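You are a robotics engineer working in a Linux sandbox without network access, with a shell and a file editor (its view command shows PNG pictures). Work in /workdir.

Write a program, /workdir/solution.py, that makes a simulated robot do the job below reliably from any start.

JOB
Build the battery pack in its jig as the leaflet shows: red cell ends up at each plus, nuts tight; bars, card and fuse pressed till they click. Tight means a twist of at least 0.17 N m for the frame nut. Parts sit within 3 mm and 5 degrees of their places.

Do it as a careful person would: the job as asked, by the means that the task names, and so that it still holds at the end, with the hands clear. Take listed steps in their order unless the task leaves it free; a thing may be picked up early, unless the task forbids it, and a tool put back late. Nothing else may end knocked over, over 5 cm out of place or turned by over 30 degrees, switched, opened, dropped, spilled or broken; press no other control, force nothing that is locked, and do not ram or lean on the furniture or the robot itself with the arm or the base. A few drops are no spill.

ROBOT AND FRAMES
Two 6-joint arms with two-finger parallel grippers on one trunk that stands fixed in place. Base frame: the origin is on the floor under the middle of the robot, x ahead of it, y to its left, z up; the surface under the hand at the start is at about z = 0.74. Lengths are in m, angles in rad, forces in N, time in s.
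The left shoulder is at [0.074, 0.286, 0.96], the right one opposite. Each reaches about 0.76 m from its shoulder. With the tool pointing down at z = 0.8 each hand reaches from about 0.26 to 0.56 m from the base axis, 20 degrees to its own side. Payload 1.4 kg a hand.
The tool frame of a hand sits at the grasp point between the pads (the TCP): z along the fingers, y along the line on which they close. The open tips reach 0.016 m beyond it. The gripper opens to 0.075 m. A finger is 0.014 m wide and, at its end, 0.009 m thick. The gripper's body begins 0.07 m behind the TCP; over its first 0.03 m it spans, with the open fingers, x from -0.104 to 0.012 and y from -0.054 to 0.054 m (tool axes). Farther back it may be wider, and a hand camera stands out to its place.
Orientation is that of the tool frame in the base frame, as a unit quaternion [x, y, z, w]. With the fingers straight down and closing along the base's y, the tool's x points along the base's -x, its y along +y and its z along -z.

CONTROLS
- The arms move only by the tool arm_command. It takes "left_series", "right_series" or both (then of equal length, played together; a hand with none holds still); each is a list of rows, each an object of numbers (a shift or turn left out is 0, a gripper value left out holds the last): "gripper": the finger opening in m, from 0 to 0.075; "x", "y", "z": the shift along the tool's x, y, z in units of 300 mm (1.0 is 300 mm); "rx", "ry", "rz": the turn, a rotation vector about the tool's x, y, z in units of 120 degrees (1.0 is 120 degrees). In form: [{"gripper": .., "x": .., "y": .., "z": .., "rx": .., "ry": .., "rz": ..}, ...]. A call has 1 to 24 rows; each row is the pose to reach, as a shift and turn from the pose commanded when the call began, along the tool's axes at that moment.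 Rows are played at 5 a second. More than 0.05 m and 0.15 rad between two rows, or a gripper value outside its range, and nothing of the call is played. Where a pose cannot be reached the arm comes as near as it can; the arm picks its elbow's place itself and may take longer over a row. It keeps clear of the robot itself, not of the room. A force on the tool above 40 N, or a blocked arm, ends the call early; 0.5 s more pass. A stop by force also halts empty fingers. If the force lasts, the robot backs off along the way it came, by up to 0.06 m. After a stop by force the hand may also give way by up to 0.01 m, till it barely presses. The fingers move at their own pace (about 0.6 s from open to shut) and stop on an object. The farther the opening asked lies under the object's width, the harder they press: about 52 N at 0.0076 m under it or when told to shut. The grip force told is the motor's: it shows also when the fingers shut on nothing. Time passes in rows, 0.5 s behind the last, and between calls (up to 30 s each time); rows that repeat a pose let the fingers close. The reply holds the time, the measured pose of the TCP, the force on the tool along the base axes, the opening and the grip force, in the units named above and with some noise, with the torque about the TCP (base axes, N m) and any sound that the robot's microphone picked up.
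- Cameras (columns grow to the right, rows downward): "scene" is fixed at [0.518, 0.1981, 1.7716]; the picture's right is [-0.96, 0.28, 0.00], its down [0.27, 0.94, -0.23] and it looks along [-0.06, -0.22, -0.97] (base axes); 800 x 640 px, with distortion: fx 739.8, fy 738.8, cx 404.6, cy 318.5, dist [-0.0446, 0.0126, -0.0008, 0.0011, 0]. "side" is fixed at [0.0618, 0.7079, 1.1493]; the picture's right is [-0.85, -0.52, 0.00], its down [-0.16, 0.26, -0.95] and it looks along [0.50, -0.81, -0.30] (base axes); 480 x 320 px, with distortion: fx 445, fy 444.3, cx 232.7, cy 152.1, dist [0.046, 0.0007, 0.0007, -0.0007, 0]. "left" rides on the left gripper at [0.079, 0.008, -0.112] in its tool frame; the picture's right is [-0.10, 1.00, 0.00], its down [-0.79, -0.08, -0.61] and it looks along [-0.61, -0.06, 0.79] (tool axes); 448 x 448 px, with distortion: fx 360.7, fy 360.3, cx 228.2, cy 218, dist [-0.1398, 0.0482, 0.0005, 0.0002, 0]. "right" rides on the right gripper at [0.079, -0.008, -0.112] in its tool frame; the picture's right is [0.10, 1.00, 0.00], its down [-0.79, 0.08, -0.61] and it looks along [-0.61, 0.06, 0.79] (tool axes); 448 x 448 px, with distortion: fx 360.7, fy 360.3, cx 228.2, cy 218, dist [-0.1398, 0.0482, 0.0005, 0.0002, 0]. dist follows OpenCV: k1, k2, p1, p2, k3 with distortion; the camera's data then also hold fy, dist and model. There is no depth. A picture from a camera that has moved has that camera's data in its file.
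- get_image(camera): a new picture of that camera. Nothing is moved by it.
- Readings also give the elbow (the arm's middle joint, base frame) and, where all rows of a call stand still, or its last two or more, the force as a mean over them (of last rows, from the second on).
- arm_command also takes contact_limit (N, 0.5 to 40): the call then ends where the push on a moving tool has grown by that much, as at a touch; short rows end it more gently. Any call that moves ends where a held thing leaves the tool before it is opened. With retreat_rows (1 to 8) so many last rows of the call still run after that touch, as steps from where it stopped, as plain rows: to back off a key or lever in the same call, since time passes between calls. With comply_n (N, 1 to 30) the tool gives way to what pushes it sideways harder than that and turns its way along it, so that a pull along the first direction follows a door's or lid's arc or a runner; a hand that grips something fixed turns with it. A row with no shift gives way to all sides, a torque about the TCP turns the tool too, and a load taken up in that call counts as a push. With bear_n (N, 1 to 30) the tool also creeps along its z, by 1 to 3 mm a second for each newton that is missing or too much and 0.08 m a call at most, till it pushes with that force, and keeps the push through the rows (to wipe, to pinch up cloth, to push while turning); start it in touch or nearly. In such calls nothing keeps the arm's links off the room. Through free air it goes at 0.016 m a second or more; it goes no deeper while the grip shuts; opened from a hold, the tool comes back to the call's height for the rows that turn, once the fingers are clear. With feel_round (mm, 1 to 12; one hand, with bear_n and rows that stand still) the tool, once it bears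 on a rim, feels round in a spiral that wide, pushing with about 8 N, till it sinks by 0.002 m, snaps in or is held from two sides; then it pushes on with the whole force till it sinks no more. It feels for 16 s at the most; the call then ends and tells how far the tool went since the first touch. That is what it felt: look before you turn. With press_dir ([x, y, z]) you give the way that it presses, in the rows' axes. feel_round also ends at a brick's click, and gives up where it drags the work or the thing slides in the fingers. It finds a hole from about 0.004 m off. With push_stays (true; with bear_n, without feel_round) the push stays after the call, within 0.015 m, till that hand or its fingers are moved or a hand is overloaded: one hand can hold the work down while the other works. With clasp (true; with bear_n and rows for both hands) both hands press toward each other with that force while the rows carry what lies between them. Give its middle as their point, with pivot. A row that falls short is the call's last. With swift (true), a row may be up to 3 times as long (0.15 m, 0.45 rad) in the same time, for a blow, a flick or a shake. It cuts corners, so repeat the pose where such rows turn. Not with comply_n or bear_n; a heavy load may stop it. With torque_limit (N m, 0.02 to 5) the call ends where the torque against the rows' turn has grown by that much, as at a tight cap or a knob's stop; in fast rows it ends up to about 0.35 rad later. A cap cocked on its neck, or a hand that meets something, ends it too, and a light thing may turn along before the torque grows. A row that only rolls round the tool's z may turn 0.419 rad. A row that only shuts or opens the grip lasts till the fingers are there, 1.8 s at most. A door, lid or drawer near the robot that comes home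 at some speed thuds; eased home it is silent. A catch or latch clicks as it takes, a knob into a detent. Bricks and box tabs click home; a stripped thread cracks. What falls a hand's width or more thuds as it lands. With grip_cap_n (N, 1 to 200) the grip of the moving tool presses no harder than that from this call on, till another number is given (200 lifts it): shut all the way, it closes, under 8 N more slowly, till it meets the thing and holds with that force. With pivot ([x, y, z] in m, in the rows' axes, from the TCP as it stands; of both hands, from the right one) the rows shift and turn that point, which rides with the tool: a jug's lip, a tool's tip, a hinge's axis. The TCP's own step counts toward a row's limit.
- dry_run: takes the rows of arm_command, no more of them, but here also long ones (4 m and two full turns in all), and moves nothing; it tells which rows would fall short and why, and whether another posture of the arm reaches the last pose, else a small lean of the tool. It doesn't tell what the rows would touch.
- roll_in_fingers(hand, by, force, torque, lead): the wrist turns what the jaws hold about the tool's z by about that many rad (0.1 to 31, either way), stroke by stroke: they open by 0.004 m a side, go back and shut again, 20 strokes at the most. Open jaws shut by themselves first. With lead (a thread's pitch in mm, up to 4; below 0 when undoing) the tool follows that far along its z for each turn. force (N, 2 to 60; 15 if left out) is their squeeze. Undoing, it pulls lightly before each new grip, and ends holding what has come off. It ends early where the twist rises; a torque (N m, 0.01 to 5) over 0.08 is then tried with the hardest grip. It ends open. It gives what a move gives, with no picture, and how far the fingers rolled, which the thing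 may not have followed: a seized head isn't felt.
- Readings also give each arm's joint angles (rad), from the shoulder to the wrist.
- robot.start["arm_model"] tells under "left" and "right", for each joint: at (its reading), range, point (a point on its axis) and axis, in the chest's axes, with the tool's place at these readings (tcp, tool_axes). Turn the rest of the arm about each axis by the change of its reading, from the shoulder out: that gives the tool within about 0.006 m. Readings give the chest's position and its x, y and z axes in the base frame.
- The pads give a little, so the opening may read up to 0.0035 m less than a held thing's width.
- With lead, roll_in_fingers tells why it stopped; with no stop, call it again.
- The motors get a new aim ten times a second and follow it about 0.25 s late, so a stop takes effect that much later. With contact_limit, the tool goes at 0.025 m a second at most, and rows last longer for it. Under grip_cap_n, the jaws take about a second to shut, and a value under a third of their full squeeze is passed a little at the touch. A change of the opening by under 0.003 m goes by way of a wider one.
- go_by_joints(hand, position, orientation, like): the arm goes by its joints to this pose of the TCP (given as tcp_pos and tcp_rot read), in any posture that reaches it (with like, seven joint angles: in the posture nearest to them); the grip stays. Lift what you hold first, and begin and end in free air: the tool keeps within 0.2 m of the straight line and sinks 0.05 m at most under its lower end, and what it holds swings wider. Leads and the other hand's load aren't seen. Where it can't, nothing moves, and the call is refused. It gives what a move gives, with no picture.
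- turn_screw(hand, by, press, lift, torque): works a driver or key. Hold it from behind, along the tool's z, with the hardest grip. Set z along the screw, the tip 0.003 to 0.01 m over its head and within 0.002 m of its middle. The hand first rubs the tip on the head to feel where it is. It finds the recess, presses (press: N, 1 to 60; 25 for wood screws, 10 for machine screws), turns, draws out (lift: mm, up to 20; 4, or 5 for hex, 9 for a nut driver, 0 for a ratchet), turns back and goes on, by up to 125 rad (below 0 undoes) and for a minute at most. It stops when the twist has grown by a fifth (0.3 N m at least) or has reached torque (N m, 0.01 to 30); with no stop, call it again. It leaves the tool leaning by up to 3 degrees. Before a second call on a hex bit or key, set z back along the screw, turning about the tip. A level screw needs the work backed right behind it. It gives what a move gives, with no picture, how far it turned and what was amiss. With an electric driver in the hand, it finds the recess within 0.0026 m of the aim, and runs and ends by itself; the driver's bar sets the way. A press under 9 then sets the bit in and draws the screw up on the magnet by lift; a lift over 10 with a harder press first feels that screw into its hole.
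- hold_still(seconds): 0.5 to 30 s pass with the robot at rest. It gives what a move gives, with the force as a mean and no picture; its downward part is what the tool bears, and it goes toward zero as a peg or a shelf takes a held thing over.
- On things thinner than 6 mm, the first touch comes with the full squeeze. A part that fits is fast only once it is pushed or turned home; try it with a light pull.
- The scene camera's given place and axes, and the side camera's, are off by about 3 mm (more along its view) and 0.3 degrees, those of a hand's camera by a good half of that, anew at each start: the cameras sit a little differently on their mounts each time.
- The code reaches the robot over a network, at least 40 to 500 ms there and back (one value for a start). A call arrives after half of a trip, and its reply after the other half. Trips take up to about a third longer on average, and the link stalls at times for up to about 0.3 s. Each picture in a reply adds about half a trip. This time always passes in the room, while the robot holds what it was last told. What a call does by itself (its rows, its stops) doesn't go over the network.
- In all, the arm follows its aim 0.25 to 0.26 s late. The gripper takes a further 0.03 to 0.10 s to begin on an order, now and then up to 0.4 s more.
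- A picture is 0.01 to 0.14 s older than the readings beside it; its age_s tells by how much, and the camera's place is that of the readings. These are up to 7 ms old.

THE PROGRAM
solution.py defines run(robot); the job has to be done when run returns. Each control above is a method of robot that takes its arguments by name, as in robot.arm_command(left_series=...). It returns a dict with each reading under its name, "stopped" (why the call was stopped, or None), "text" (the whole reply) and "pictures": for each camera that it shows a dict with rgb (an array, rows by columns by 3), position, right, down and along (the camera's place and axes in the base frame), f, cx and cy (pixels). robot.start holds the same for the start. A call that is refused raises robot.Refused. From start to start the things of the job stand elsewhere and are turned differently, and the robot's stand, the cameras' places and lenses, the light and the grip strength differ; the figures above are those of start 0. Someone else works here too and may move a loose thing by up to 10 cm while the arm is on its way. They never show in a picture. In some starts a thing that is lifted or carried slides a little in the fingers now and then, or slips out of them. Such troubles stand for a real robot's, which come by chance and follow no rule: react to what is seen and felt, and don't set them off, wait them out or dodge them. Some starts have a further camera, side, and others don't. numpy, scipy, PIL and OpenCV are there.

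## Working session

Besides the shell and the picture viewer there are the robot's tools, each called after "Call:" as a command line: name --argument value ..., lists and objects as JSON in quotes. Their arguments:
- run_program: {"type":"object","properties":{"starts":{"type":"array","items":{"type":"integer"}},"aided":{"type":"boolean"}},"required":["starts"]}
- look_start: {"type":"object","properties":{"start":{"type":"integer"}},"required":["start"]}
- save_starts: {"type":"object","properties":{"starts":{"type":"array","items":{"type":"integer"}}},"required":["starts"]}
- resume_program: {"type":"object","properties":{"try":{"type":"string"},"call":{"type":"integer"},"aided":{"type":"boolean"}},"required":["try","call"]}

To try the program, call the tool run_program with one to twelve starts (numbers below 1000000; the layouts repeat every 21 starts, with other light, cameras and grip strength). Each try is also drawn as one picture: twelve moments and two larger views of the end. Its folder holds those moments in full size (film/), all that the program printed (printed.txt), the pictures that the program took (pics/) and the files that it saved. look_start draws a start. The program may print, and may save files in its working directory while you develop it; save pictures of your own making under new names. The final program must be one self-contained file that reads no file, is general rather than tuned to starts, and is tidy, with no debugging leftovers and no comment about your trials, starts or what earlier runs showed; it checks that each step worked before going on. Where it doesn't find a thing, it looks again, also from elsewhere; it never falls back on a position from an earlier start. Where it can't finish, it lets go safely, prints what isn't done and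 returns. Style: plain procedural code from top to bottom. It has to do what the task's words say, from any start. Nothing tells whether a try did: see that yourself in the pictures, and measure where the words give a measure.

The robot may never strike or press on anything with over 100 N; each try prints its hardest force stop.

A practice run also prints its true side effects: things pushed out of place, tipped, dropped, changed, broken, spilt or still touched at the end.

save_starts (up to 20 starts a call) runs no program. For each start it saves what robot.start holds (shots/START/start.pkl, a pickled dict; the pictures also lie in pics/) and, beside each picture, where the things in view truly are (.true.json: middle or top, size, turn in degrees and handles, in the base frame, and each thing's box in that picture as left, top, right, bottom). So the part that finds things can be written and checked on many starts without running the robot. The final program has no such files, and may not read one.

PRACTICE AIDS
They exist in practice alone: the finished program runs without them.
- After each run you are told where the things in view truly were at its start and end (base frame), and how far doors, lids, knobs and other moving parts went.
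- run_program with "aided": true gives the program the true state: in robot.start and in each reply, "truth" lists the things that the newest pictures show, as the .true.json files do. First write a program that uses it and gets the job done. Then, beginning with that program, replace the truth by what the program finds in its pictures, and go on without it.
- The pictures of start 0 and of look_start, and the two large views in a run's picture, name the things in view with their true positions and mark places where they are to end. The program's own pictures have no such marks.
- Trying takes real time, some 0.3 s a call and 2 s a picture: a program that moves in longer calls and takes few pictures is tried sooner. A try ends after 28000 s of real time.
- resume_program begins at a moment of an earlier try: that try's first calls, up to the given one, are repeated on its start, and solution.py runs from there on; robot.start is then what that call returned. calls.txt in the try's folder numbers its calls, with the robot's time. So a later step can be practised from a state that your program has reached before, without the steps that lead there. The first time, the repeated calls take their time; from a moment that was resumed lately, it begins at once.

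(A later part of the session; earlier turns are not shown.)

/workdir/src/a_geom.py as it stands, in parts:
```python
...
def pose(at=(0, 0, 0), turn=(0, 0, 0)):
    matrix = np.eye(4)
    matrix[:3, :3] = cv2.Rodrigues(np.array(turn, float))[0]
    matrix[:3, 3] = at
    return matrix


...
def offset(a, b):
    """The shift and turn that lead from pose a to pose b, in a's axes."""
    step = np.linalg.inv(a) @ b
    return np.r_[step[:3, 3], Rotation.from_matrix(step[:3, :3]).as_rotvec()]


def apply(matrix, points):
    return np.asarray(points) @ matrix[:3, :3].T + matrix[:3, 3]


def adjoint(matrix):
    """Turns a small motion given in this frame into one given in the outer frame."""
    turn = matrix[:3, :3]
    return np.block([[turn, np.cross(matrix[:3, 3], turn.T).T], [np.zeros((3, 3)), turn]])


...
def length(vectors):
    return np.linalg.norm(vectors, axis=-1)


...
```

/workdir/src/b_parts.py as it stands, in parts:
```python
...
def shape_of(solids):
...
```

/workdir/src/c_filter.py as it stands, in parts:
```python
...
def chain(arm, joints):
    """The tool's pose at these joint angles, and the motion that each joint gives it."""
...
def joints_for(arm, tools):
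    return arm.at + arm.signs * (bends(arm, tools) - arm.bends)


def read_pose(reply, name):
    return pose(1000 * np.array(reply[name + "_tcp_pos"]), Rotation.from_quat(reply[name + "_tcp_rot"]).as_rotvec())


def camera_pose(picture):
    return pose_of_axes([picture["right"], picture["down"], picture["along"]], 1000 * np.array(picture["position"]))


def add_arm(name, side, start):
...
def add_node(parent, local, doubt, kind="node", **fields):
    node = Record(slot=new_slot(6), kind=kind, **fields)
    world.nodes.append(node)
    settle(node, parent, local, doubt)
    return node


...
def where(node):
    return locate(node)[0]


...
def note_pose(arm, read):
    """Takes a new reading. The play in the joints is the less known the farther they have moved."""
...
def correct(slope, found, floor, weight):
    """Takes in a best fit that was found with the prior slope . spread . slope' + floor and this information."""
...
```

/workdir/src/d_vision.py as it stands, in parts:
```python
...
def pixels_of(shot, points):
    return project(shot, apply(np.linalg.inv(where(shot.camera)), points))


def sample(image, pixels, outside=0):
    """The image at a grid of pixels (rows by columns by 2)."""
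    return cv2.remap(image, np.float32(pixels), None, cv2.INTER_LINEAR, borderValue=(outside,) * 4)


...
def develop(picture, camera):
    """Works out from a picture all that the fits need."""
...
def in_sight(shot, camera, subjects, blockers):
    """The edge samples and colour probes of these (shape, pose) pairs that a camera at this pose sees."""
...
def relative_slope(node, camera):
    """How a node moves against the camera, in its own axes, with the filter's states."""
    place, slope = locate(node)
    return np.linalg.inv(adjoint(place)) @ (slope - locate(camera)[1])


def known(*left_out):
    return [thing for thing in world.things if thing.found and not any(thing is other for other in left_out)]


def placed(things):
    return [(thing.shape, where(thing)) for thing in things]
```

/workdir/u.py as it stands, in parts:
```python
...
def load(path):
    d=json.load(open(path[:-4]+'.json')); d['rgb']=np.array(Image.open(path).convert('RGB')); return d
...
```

```bash
cd /workdir/src && cat > e_find.py <<'EOF'

# ---------------------------------------------------------------- following the parts

def is_good(result):
    return result is not None and result.support > 0.45 and result.quality > 0.8


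def picture_floor(shot, thing):
    """What one picture cannot tell about a part, however many edges agree: its distance most of all."""
    ray = apply(np.linalg.inv(where(thing)), where(shot.camera)[:3, 3]) - thing.shape.middle
    pixel = length(ray) / shot.focus[0]
    root = np.zeros((6, 7))
    root[:, :6] = np.diag(pixel * np.repeat([0.2, 0.3 / thing.shape.radius], 3))
    root[:3, 6] = ray * 0.2 * pixel / thing.shape.radius
    root = adjoint(pose(thing.shape.middle)) @ root
    return root @ root.T


def track(shot, thing):
    """Fits one part. True if it is seen in its place, False if it is missed there, None if out of sight."""
    slope, floor = relative_slope(thing, shot.camera), picture_floor(shot, thing)
    result = fit(shot, placed([thing]), placed(known(thing)), slope @ world.spread @ slope.T + floor)
    thing.result = result
    if result is None or result.share < 0.15:
        return None
    if is_good(result):
        correct(slope, result.motion, floor, result.weight)
        return True
    return False if result.share > 0.4 else None


def align(shot):
    """Finds roughly where the camera is from all that stands on the table."""
    things = [thing for thing in known() if thing.parent.kind != "arm"]
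    slope, floor = relative_slope(things[0], shot.camera), np.diag(np.repeat([1.5, 0.006], 3) ** 2)
    result = fit(shot, placed(things), [], slope @ world.spread @ slope.T + floor)
    world.last = result
    if result is not None and result.support > 0.35:
        correct(slope, result.motion, floor, result.weight)

EOF
cat > col.py <<'EOF'
COLOURS = {"table": ((-0.22, -0.03), 0.06, 0.5), "wood": ((0.31, 0.46), 0.08, 0.6), "grey": ((0.0, -0.11), 0.06, 0.3),
           "green": ((-0.9, 0.05), 0.15, 0.55), "board": ((-0.9, 0.05), 0.15, 0.55), "red": ((1.3, 0.55), 0.18, 0.45), "yellow": ((0.2, 0.9), 0.12, 0.5),
           "blue": ((-0.35, -1.1), 0.18, 0.45), "orange": ((0.6, 0.8), 0.12, 0.5), "brass": ((0.22, 0.8), 0.12, 0.6),
           "silver": ((-0.02, -0.08), 0.06, 0.3)}
EOF
cat > /workdir/lib.py <<'EOF'
import pickle,time,sys,os,glob
def source(parts):
    return ''.join(open(f'/workdir/src/{p}.py').read() for p in parts)
PARTS=['a_geom','col']+sorted(os.path.basename(p)[:-3] for p in glob.glob('/workdir/src/[b-y]_*.py'))
for p in PARTS: exec(compile(open(f'/workdir/src/{p}.py').read(),p+'.py','exec'))
from PIL import Image
np.set_printoptions(linewidth=200,suppress=True,precision=2)
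def save(a,p): Image.fromarray(a).save(p)
def grid(ims,n):
    h=max(i.shape[0] for i in ims); w=max(i.shape[1] for i in ims)
    out=np.zeros((h*((len(ims)+n-1)//n),w*n,3),np.uint8)
    for k,i in enumerate(ims): out[(k//n)*h:(k//n)*h+i.shape[0],(k%n)*w:(k%n)*w+i.shape[1]]=i
    return out
def getviews(run):
    L,s=pickle.load(open(f'/workdir/runs/{run}/log.pkl','rb')); V=[]
    for l in L:
        if 'pic' in l[2]:
            c=dict(l[2]['pic']); c['name']=l[1]['camera']; c['state']=l[2]['state']; V.append(c)
    return V,s
def logged(c):
    for a in world.arms:
        note_pose(a,camera_pose(c)@np.linalg.inv(a.mount) if a.name==c['name'] else read_pose(c['state'],a.name)); a.gap=1000*c['state'][a.name+'_finger_gap']
    return develop(c,world.scene if c['name']=='scene' else [a for a in world.arms if a.name==c['name']][0].camera)
def draw(shot,s=2,extra=()):
    im=cv2.resize(np.uint8(shot.rgb),None,fx=s,fy=s,interpolation=cv2.INTER_CUBIC)
    cs,_=cv2.findContours(cv2.resize(shot.mask,None,fx=s,fy=s),cv2.RETR_LIST,cv2.CHAIN_APPROX_NONE); cv2.drawContours(im,cs,-1,(0,255,255),1)
    pl=placed(known())+list(extra)
    if pl:
        sg=in_sight(shot,where(shot.camera),pl,pl)
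        for p in pixels_of(shot,sg.edges[:,:3]): cv2.circle(im,tuple(np.round(((p+.5)*s-.5)*16).astype(int)),9,(255,0,255),-1,cv2.LINE_AA,4)
    return im
EOF
cat > /workdir/t1.py <<'EOF'
from lib import *
V0,O,D,z0=pickle.load(open('v/ba2.pkl','rb'))
V,s=getviews('008_start2'); V+=getviews('004_start2')[0]+getviews('005_start2')[0]
world.__dict__.update(state=np.zeros(STATES),spread=np.zeros((STATES,STATES)),used=0,nodes=[],things=[])
world.table=add_node(None,pose((400,0,740)),[0,0,10,0,0,0])
world.scene=add_node(None,camera_pose(s['pictures']['scene']),[3,3,5,.005,.005,.005],balance=1)
world.arms=[add_arm('left',1,s),add_arm('right',-1,s)]
for a in world.arms: a.camera.balance=1; print(a.links,a.signs,a.wrist,a.usual)
for c in V[1:8]:
    a=world.arms[c['name']=='right']; r=read_pose(c['state'],a.name); q=joints_for(a,r); print(q-np.array(c['state'][a.name+'_joint angles'])[[0,1,3,4,5,6]],offset(r,chain(a,q)[0]))
t=time.time(); SH={k:shape_of(v) for k,v in SOLIDS.items()}; print(time.time()-t,{k:(len(v.edges),len(v.probes)) for k,v in SH.items()})
nm=dict(rack='cell rack',krack='card rack',plus='plus cell',cell='minus cell',long='yellow bar'); bars=['red bar','blue bar']
for o in O:
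    k=bars.pop(0) if o[0]=='bar' else nm.get(o[0],o[0]); L=pose((o[1]-400,o[2],o[3]),(0,0,o[4]*DEG))
    if k=='fuse': L=L@pose((20.5,0,3.9),(0,-np.pi/2,0))@pose((0,0,0))
    world.things.append(add_node(world.table,L,[3,3,.3 if o[3] else .05,.002,.002,.05],kind=k,shape=SH[k],found=True))
stats={}; ims=[]
for i,c in enumerate(V):
    t=time.time(); shot=logged(c); align(shot); out=[]; al=world.last
    for th in world.things:
        r=track(shot,th)
        if r is not None: out.append(f"{th.kind[:6]}:{th.result.support:.2f}/{th.result.colour:.2f}"+('' if r else '!!'))
        if r is not None and th.result.support>.5:
            sg=in_sight(shot,where(shot.camera),placed([th]),placed(known())); 
            if len(sg.probes):
              tt=sample(shot.tint,pixels_of(shot,sg.probes)[None])[0]
              for k in set(sg.colours): stats.setdefault((list(COLOURS)[k],c['name']),[]).append(np.median(tt[sg.colours==k],0))
    print(i,c['name'],f'{time.time()-t:.2f}s',al and round(al.support,2),' '.join(out))
    if i in(0,2,8,20): ims.append(draw(shot))
for a in world.arms: print(world.state[a.slot].reshape(3,6)*1e3,offset(pose(a.foot),a.base.local),offset(a.mount,a.camera.local))
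for k in sorted(stats): print(k,len(stats[k]),np.median(stats[k],0),np.std(stats[k],0))
print(where(world.table)[2,3])
save(ims[0],'v/a.png'); save(grid(ims[1:],2),'v/b.png')
EOF
cd /workdir; OMP_NUM_THREADS=1 python t1.py
```

```text
(np.float64(19.994499243541963), np.float64(264.04306466938317), np.float64(252.1924265318053), np.float64(74.00617418190363)) [-1.  1.  1.  1.  1. -1.] [ -43.97    0.02 -166.31] [0.48 0.74 1.45 0.95 1.57 0.48]
(np.float64(20.03521899056757), np.float64(264.0191470329377), np.float64(252.2135999505182), np.float64(74.06049214147185)) [ 1.  1.  1.  1. -1.  1.] [ -43.94    0.05 -166.23] [0.48 0.74 1.45 0.95 1.57 0.48]
[ 0. -0.  0. -0.  0.  0.] [-0.    0.   -0.01 -0.    0.   -0.  ]
[ 0. -0. -0.  0. -0. -0.] [-0.    0.01 -0.01 -0.    0.    0.  ]
[ 0. -0.  0. -0.  0.  0.] [-0.01  0.01 -0.01 -0.    0.    0.  ]
[-0. -0.  0. -0. -0.  0.] [-0.   -0.   -0.01  0.    0.   -0.  ]
[ 0.  0. -0.  0.  0. -0.] [-0.01  0.01 -0.02 -0.    0.    0.  ]
[ 0.  0. -0.  0.  0.  0.] [ 0.   -0.    0.01 -0.   -0.   -0.  ]
[ 0. -0.  0. -0.  0.  0.] [ 0.01 -0.    0.02  0.    0.   -0.  ]
0.471421480178833 {'jig': (976, 5098), 'cell rack': (652, 3984), 'card rack': (336, 1788), 'holder': (1752, 3142), 'frame': (1200, 1968), 'plus cell': (864, 517), 'minus cell': (840, 529), 'nut': (264, 281), 'blue bar': (132, 544), 'yellow bar': (220, 1028), 'red bar': (132, 544), 'card': (200, 1238), 'fuse': (176, 558)}
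0 scene 1.02s 0.89 jig:0.92/0.81 holder:0.84/0.44 frame:0.98/0.75 cell r:0.93/0.39 card r:0.98/0.20 card:0.87/0.01 plus c:0.96/0.40 plus c:0.93/0.20 plus c:0.97/0.27 plus c:0.91/0.34 minus :0.69/0.38 minus :0.86/0.40 minus :0.74/0.39 minus :0.70/0.39 red ba:0.90/0.98 blue b:0.91/0.97 yellow:0.74/0.44 nut:0.81/0.77 nut:0.84/0.78 fuse:0.83/0.43
1 left 0.62s 0.87 jig:0.90/0.89 holder:0.95/0.42 frame:0.97/0.70 cell r:0.82/0.86 card r:0.92/0.90 plus c:0.87/0.65 plus c:0.93/0.66 plus c:0.79/0.58 minus :0.78/0.60 minus :0.85/0.56 red ba:0.87/1.00 yellow:0.77/0.77 fuse:0.82/0.62
2 left 0.54s 0.81 jig:0.81/0.89 cell r:0.86/0.83 card r:0.85/0.83 card:0.77/0.13 plus c:0.78/0.69 plus c:0.83/0.52 plus c:0.79/0.56 minus :0.79/0.63 minus :0.85/0.56 minus :0.83/0.39 blue b:0.94/0.79 yellow:0.76/0.63 fuse:0.79/0.65
3 left 0.41s 0.91 holder:0.97/0.52 frame:0.89/0.76 cell r:0.88/0.74 plus c:0.80/0.69 minus :0.79/0.61
4 left 0.41s 0.9 jig:0.90/0.91 holder:0.95/0.47 frame:0.96/0.73 cell r:0.72/0.94 plus c:0.73/0.71 red ba:0.91/0.96 nut:0.83/0.83
5 left 0.52s 0.84 jig:0.87/0.96 cell r:0.84/0.90 card r:0.89/0.88 card:0.76/0.27 plus c:0.76/0.74 plus c:0.85/0.73 plus c:1.00/0.88 plus c:0.80/0.66 minus :0.76/0.69 minus :0.83/0.57 minus :0.88/0.58 minus :0.80/0.53 yellow:0.86/0.74 fuse:0.82/0.76
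6 right 0.55s 0.87 jig:0.90/0.90 cell r:0.95/0.86 card r:0.91/0.73 plus c:0.70/0.47 plus c:0.88/0.88 plus c:0.85/0.78 minus :0.71/0.74 minus :0.77/0.55 minus :0.86/0.56 minus :0.88/0.55 blue b:0.77/0.98 yellow:0.87/0.44 fuse:0.85/0.61
7 right 0.50s 0.83 jig:0.82/0.89 holder:0.81/0.39 cell r:0.88/0.87 plus c:0.84/0.54 plus c:0.75/0.73 plus c:0.73/0.67 minus :0.67/0.58 minus :0.85/0.70 minus :0.73/0.55 minus :0.76/0.49 red ba:0.74/0.94 blue b:0.94/0.95
8 right 0.36s 0.86 cell r:0.91/0.89 card r:0.94/0.88 card:0.58/0.38 plus c:1.00/0.87 minus :0.73/0.60 fuse:0.93/0.85
9 right 0.40s 0.8 cell r:0.88/0.85 card r:0.80/0.84 card:0.61/0.42 plus c:0.76/0.25 minus :0.70/0.60 yellow:0.83/0.91 fuse:0.77/0.71
10 right 0.44s 0.88 jig:0.93/0.92 holder:0.94/0.40 cell r:0.88/0.87 plus c:1.00/0.84 plus c:1.00/0.94 plus c:0.79/0.70 minus :0.84/0.49 minus :0.89/0.62 minus :0.79/0.63
11 left 0.45s 0.89 jig:0.92/0.92 holder:0.93/0.42 frame:0.93/0.68 cell r:0.85/0.85 plus c:0.89/0.63 minus :0.87/0.58 red ba:0.83/0.99 nut:0.79/0.74 nut:0.76/0.91
12 left 0.34s 0.88 jig:0.88/0.93 holder:0.96/0.37 plus c:0.87/0.75 red ba:0.77/0.97 nut:0.91/0.82
13 left 0.36s 0.93 jig:0.92/0.87 holder:0.94/0.48 frame:0.94/0.73 cell r:0.95/0.88 plus c:0.85/0.67 red ba:0.75/0.95
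14 left 0.32s 0.9 jig:0.91/0.76 holder:0.95/0.52 frame:0.86/0.79 cell r:0.84/0.89 plus c:0.98/0.74 plus c:0.93/0.71
15 left 0.39s 0.86 jig:0.85/0.82 holder:0.96/0.51 frame:0.85/0.69 cell r:0.87/0.88 plus c:0.73/0.71 minus :0.87/0.54 minus :0.81/0.64
16 left 0.39s 0.87 jig:0.86/0.73 holder:0.90/0.58 cell r:0.84/0.90 plus c:0.80/0.70
17 left 0.41s 0.89 jig:0.91/0.86 cell r:0.94/0.92 plus c:0.73/0.71 plus c:0.88/0.76 minus :0.89/0.78 yellow:0.89/0.73
18 left 0.39s 0.8 jig:0.72/0.88 holder:0.87/0.49 frame:0.89/0.65 cell r:0.84/0.85 plus c:0.70/0.72
19 left 0.41s 0.86 jig:0.91/0.95 holder:0.96/0.49 frame:0.85/0.74 plus c:0.74/0.73 red ba:0.73/0.96 nut:0.75/0.72
20 left 0.23s 0.89 jig:0.91/0.94
21 left 0.27s 0.74 jig:0.71/0.93 red ba:0.70/0.98 nut:0.82/0.97
22 right 0.29s 0.93 jig:0.94/0.88 cell r:0.93/0.86 card r:0.95/0.80 card:0.85/0.35 plus c:0.85/0.56 blue b:0.81/0.97 yellow:0.97/0.98 fuse:0.94/0.75
23 right 0.35s 0.84 jig:0.81/0.90 card r:0.94/0.87 plus c:0.86/0.61 blue b:0.51/0.93 yellow:0.98/0.95 fuse:0.91/0.74
24 right 0.38s 0.87 cell r:0.91/0.87 card r:0.85/0.88 card:0.60/0.57 plus c:0.80/0.57 yellow:0.96/0.95 fuse:0.93/0.63
25 right 0.37s 0.87 cell r:0.93/0.86 card r:0.93/0.88 card:0.57/0.52 minus :0.60/0.57 minus :0.75/0.64 yellow:1.00/0.95 fuse:0.84/0.88
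26 right 0.39s 0.84 jig:0.78/0.83 cell r:0.87/0.92 card r:0.97/0.84 card:0.58/0.21!! plus c:1.00/0.88 plus c:0.81/0.73 minus :0.79/0.58 minus :0.73/0.53 minus :0.85/0.52 fuse:0.88/0.68
27 right 0.48s 0.87 jig:0.96/0.90 cell r:0.89/0.88 card r:0.96/0.75 card:0.75/0.38 plus c:1.00/0.86 plus c:0.74/0.78 minus :0.77/0.68 minus :0.68/0.47 minus :0.87/0.43
28 right 0.38s 0.84 jig:0.80/0.91 cell r:0.87/0.83 plus c:0.92/0.87 minus :0.94/0.82 minus :0.82/0.69
29 right 0.43s 0.86 jig:0.76/0.88 cell r:0.92/0.83 card r:0.92/0.78 card:0.49/0.30!! minus :0.80/0.57 blue b:0.88/0.95 yellow:0.98/0.61 fuse:0.88/0.55
30 right 0.38s 0.84 cell r:0.90/0.88 card r:0.77/0.86 card:0.58/0.47 minus :0.86/0.71 yellow:0.94/0.86 fuse:0.97/0.89
31 right 0.36s 0.8 jig:0.84/0.95 plus c:0.75/0.74 blue b:0.90/0.92 yellow:0.68/0.61 fuse:0.76/0.62
32 right 0.31s 0.85 plus c:0.79/0.74 blue b:0.86/0.83 yellow:0.91/0.94 fuse:0.92/0.66
33 scene 0.74s 0.9 jig:0.92/0.80 holder:0.85/0.44 frame:0.98/0.75 cell r:0.93/0.38 card r:0.94/0.23 card:0.82/0.02 plus c:0.95/0.40 plus c:0.94/0.27 plus c:0.91/0.33 minus :0.57/0.39 minus :0.76/0.40 minus :0.66/0.40 minus :0.69/0.40 red ba:0.91/0.97 nut:0.81/0.77 nut:0.82/0.78 fuse:0.71/0.79
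34 left 0.39s 0.89 jig:0.93/0.93 holder:0.95/0.40 plus c:0.89/0.62 minus :0.74/0.64 red ba:0.83/0.99 nut:0.67/0.64 nut:0.76/0.92
35 left 0.43s 0.9 holder:0.92/0.43 frame:0.93/0.74 cell r:0.84/0.88 plus c:0.83/0.70 plus c:0.81/0.83 plus c:0.81/0.67 minus :0.87/0.58
36 left 0.31s 0.91 holder:0.90/0.44 frame:0.94/0.80 cell r:0.86/0.91 plus c:0.84/0.72 plus c:0.86/0.70 minus :0.83/0.82
37 left 0.37s 0.75 holder:0.96/0.51 frame:0.80/0.75 cell r:0.71/0.50 plus c:0.33/0.63!!
38 left 0.33s 0.75 frame:0.82/0.70
39 left 0.36s 0.91 frame:0.91/0.72 cell r:0.92/0.68 plus c:0.92/0.68 minus :1.00/0.82
40 left 0.32s 0.87 frame:0.88/0.76
41 left 0.40s 0.83 holder:0.96/0.52 frame:0.80/0.70 plus c:0.16/0.63!!
42 left 0.45s 0.78 jig:0.80/0.95 holder:0.90/0.46 frame:0.87/0.76 cell r:0.76/0.56
43 left 0.38s 0.76 jig:0.71/0.94 red ba:0.62/0.96 nut:0.78/0.80 nut:0.77/0.97
44 left 0.49s 0.76 jig:0.75/0.92 holder:0.84/0.27 frame:0.78/0.56 cell r:0.84/0.60 plus c:0.90/0.75 red ba:0.58/0.94 nut:0.68/0.62 nut:0.72/0.77
45 left 0.50s 0.79 jig:0.78/0.94 holder:0.78/0.20 cell r:0.84/0.68 card r:0.84/0.78 plus c:0.83/0.77 minus :0.91/0.46 red ba:0.83/0.97 nut:0.81/0.89 fuse:0.63/0.56
46 left 0.49s 0.8 jig:0.84/0.92 cell r:0.84/0.87 card r:0.85/0.79 plus c:0.80/0.67 plus c:0.82/0.75 plus c:0.83/0.38 minus :0.87/0.78 minus :0.83/0.34 blue b:0.92/0.82 yellow:0.81/0.83 fuse:0.80/0.70
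47 left 0.32s 0.82 jig:0.91/0.94 holder:0.90/0.40 cell r:0.87/0.77 blue b:0.95/0.83
48 right 0.23s 0.95 yellow:0.95/0.47
49 right 0.28s 0.91 yellow:0.92/0.87 fuse:0.85/0.86
50 right 0.34s 0.9 yellow:1.00/0.63 fuse:0.92/0.66
51 right 0.34s 0.88 card r:0.95/0.80 card:0.49/0.50!! plus c:0.95/0.86 fuse:0.93/0.65
52 right 0.31s 0.79 card r:0.81/0.85 card:0.51/0.17!! yellow:0.92/0.69 fuse:0.85/0.80
53 right 0.46s 0.86 jig:0.73/0.60 cell r:0.86/0.69 card r:0.92/0.59 plus c:0.74/0.78 plus c:0.98/0.83 minus :0.91/0.80 yellow:0.89/0.56 fuse:0.85/0.57
54 right 0.41s 0.9 cell r:0.93/0.78 card r:0.84/0.66 card:0.99/0.36 plus c:0.86/0.70 blue b:0.79/0.87 yellow:0.94/0.95 fuse:0.90/0.72
55 right 0.37s 0.87 card r:0.86/0.83 card:0.97/0.28 plus c:0.90/0.73 blue b:0.89/0.80 yellow:0.91/0.77 fuse:0.80/0.34
56 right 0.34s 0.88 plus c:0.85/0.72 blue b:0.75/0.85 yellow:0.94/0.94 fuse:0.92/0.73
57 right 0.42s 0.89 jig:0.93/0.85 cell r:0.92/0.92 card r:0.91/0.69 card:0.84/0.13 plus c:0.74/0.55 blue b:0.91/1.00 yellow:0.94/0.42 fuse:0.92/0.65
58 right 0.45s 0.83 jig:0.80/0.89 cell r:0.89/0.84 card r:0.89/0.79 card:0.90/0.38 plus c:0.96/0.93 plus c:0.75/0.73 plus c:0.77/0.74 plus c:0.81/0.77 minus :0.80/0.77 minus :0.77/0.50 yellow:0.99/0.73 fuse:0.92/0.61
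59 right 0.40s 0.83 cell r:0.87/0.84 card r:0.96/0.89 card:0.64/0.55 plus c:0.84/0.65 plus c:0.80/0.75 minus :0.75/0.64 minus :0.79/0.63
60 right 0.30s 0.85 plus c:0.81/0.77 minus :0.84/0.62
61 right 0.25s 0.71 plus c:0.78/0.71 plus c:0.61/0.54
62 right 0.19s 1.0 minus :1.00/0.35
63 scene 0.63s 0.88 jig:0.90/0.95 holder:0.83/0.44 frame:0.98/0.75 cell r:0.91/0.28 card r:0.97/0.20 card:0.79/0.01 plus c:0.87/0.32 plus c:0.94/0.26 minus :0.85/0.40 red ba:0.90/0.97 blue b:0.88/1.00 yellow:0.79/0.43 nut:0.81/0.78 nut:0.85/0.78 fuse:0.84/0.43
[[-10.32  16.23   6.51  -6.47 -23.18 -14.59]
 [ -8.93  -1.91  -7.53  -7.55 -13.89  -0.35]
 [ -0.04   0.02  -0.01  -0.02   0.01  -0.04]] [ 1.96 -7.33 -1.59 -0.   -0.02  0.  ] [ 0.06  0.49 -0.12 -0.   -0.   -0.  ]
[[  8.29   5.95   0.5   64.09  25.58 -49.13]
 [ -6.7   -3.05 -10.7  -13.42  -9.66  -1.48]
 [ -0.52  -0.98   0.02   0.7    0.37  -0.36]] [19.16 -2.51 -4.26  0.   -0.01  0.  ] [ 0.69  0.74  1.35  0.   -0.   -0.  ]
('blue', 'left') 20 [-0.34 -0.8 ] [0.05 0.14]
('blue', 'right') 11 [-0.27 -0.68] [0.05 0.06]
('blue', 'scene') 5 [-0.25 -0.7 ] [0.03 0.06]
('board', 'left') 2 [-0.15  0.07] [0.02 0.08]
('board', 'right') 14 [-0.3   0.11] [0.09 0.07]
('board', 'scene') 3 [-0.06 -0.02] [0.02 0.01]
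('brass', 'left') 13 [0.19 0.55] [0.04 0.03]
('brass', 'scene') 6 [0.13 0.51] [0.01 0.  ]
('green', 'left') 56 [-0.56  0.02] [0.1  0.08]
('green', 'right') 69 [-0.57  0.05] [0.17 0.06]
('green', 'scene') 18 [-0.01  0.07] [0.15 0.07]
('grey', 'left') 38 [-0.06 -0.17] [0.01 0.01]
('grey', 'right') 2 [-0.07 -0.17] [0. 0.]
('grey', 'scene') 6 [-0.07 -0.17] [0.   0.01]
('orange', 'left') 5 [0.3  0.45] [0.08 0.07]
('orange', 'right') 22 [0.37 0.54] [0.19 0.15]
('orange', 'scene') 3 [0.   0.02] [0.23 0.23]
('red', 'left') 44 [0.86 0.41] [0.24 0.09]
('red', 'right') 22 [0.73 0.35] [0.19 0.08]
('red', 'scene') 15 [0.53 0.25] [0.24 0.1 ]
('silver', 'left') 20 [-0.08 -0.11] [0.06 0.03]
('silver', 'right') 49 [-0.05 -0.13] [0.04 0.05]
('silver', 'scene') 12 [-0.03 -0.01] [0.01 0.01]
('wood', 'left') 48 [0.19 0.33] [0.03 0.04]
('wood', 'right') 50 [0.19 0.33] [0.02 0.02]
('wood', 'scene') 9 [0.13 0.18] [0.03 0.05]
('yellow', 'left') 22 [0.16 0.72] [0.07 0.14]
('yellow', 'right') 20 [0.09 0.62] [0.09 0.18]
('yellow', 'scene') 5 [0.1  0.52] [0.05 0.1 ]
743.174680389623
```

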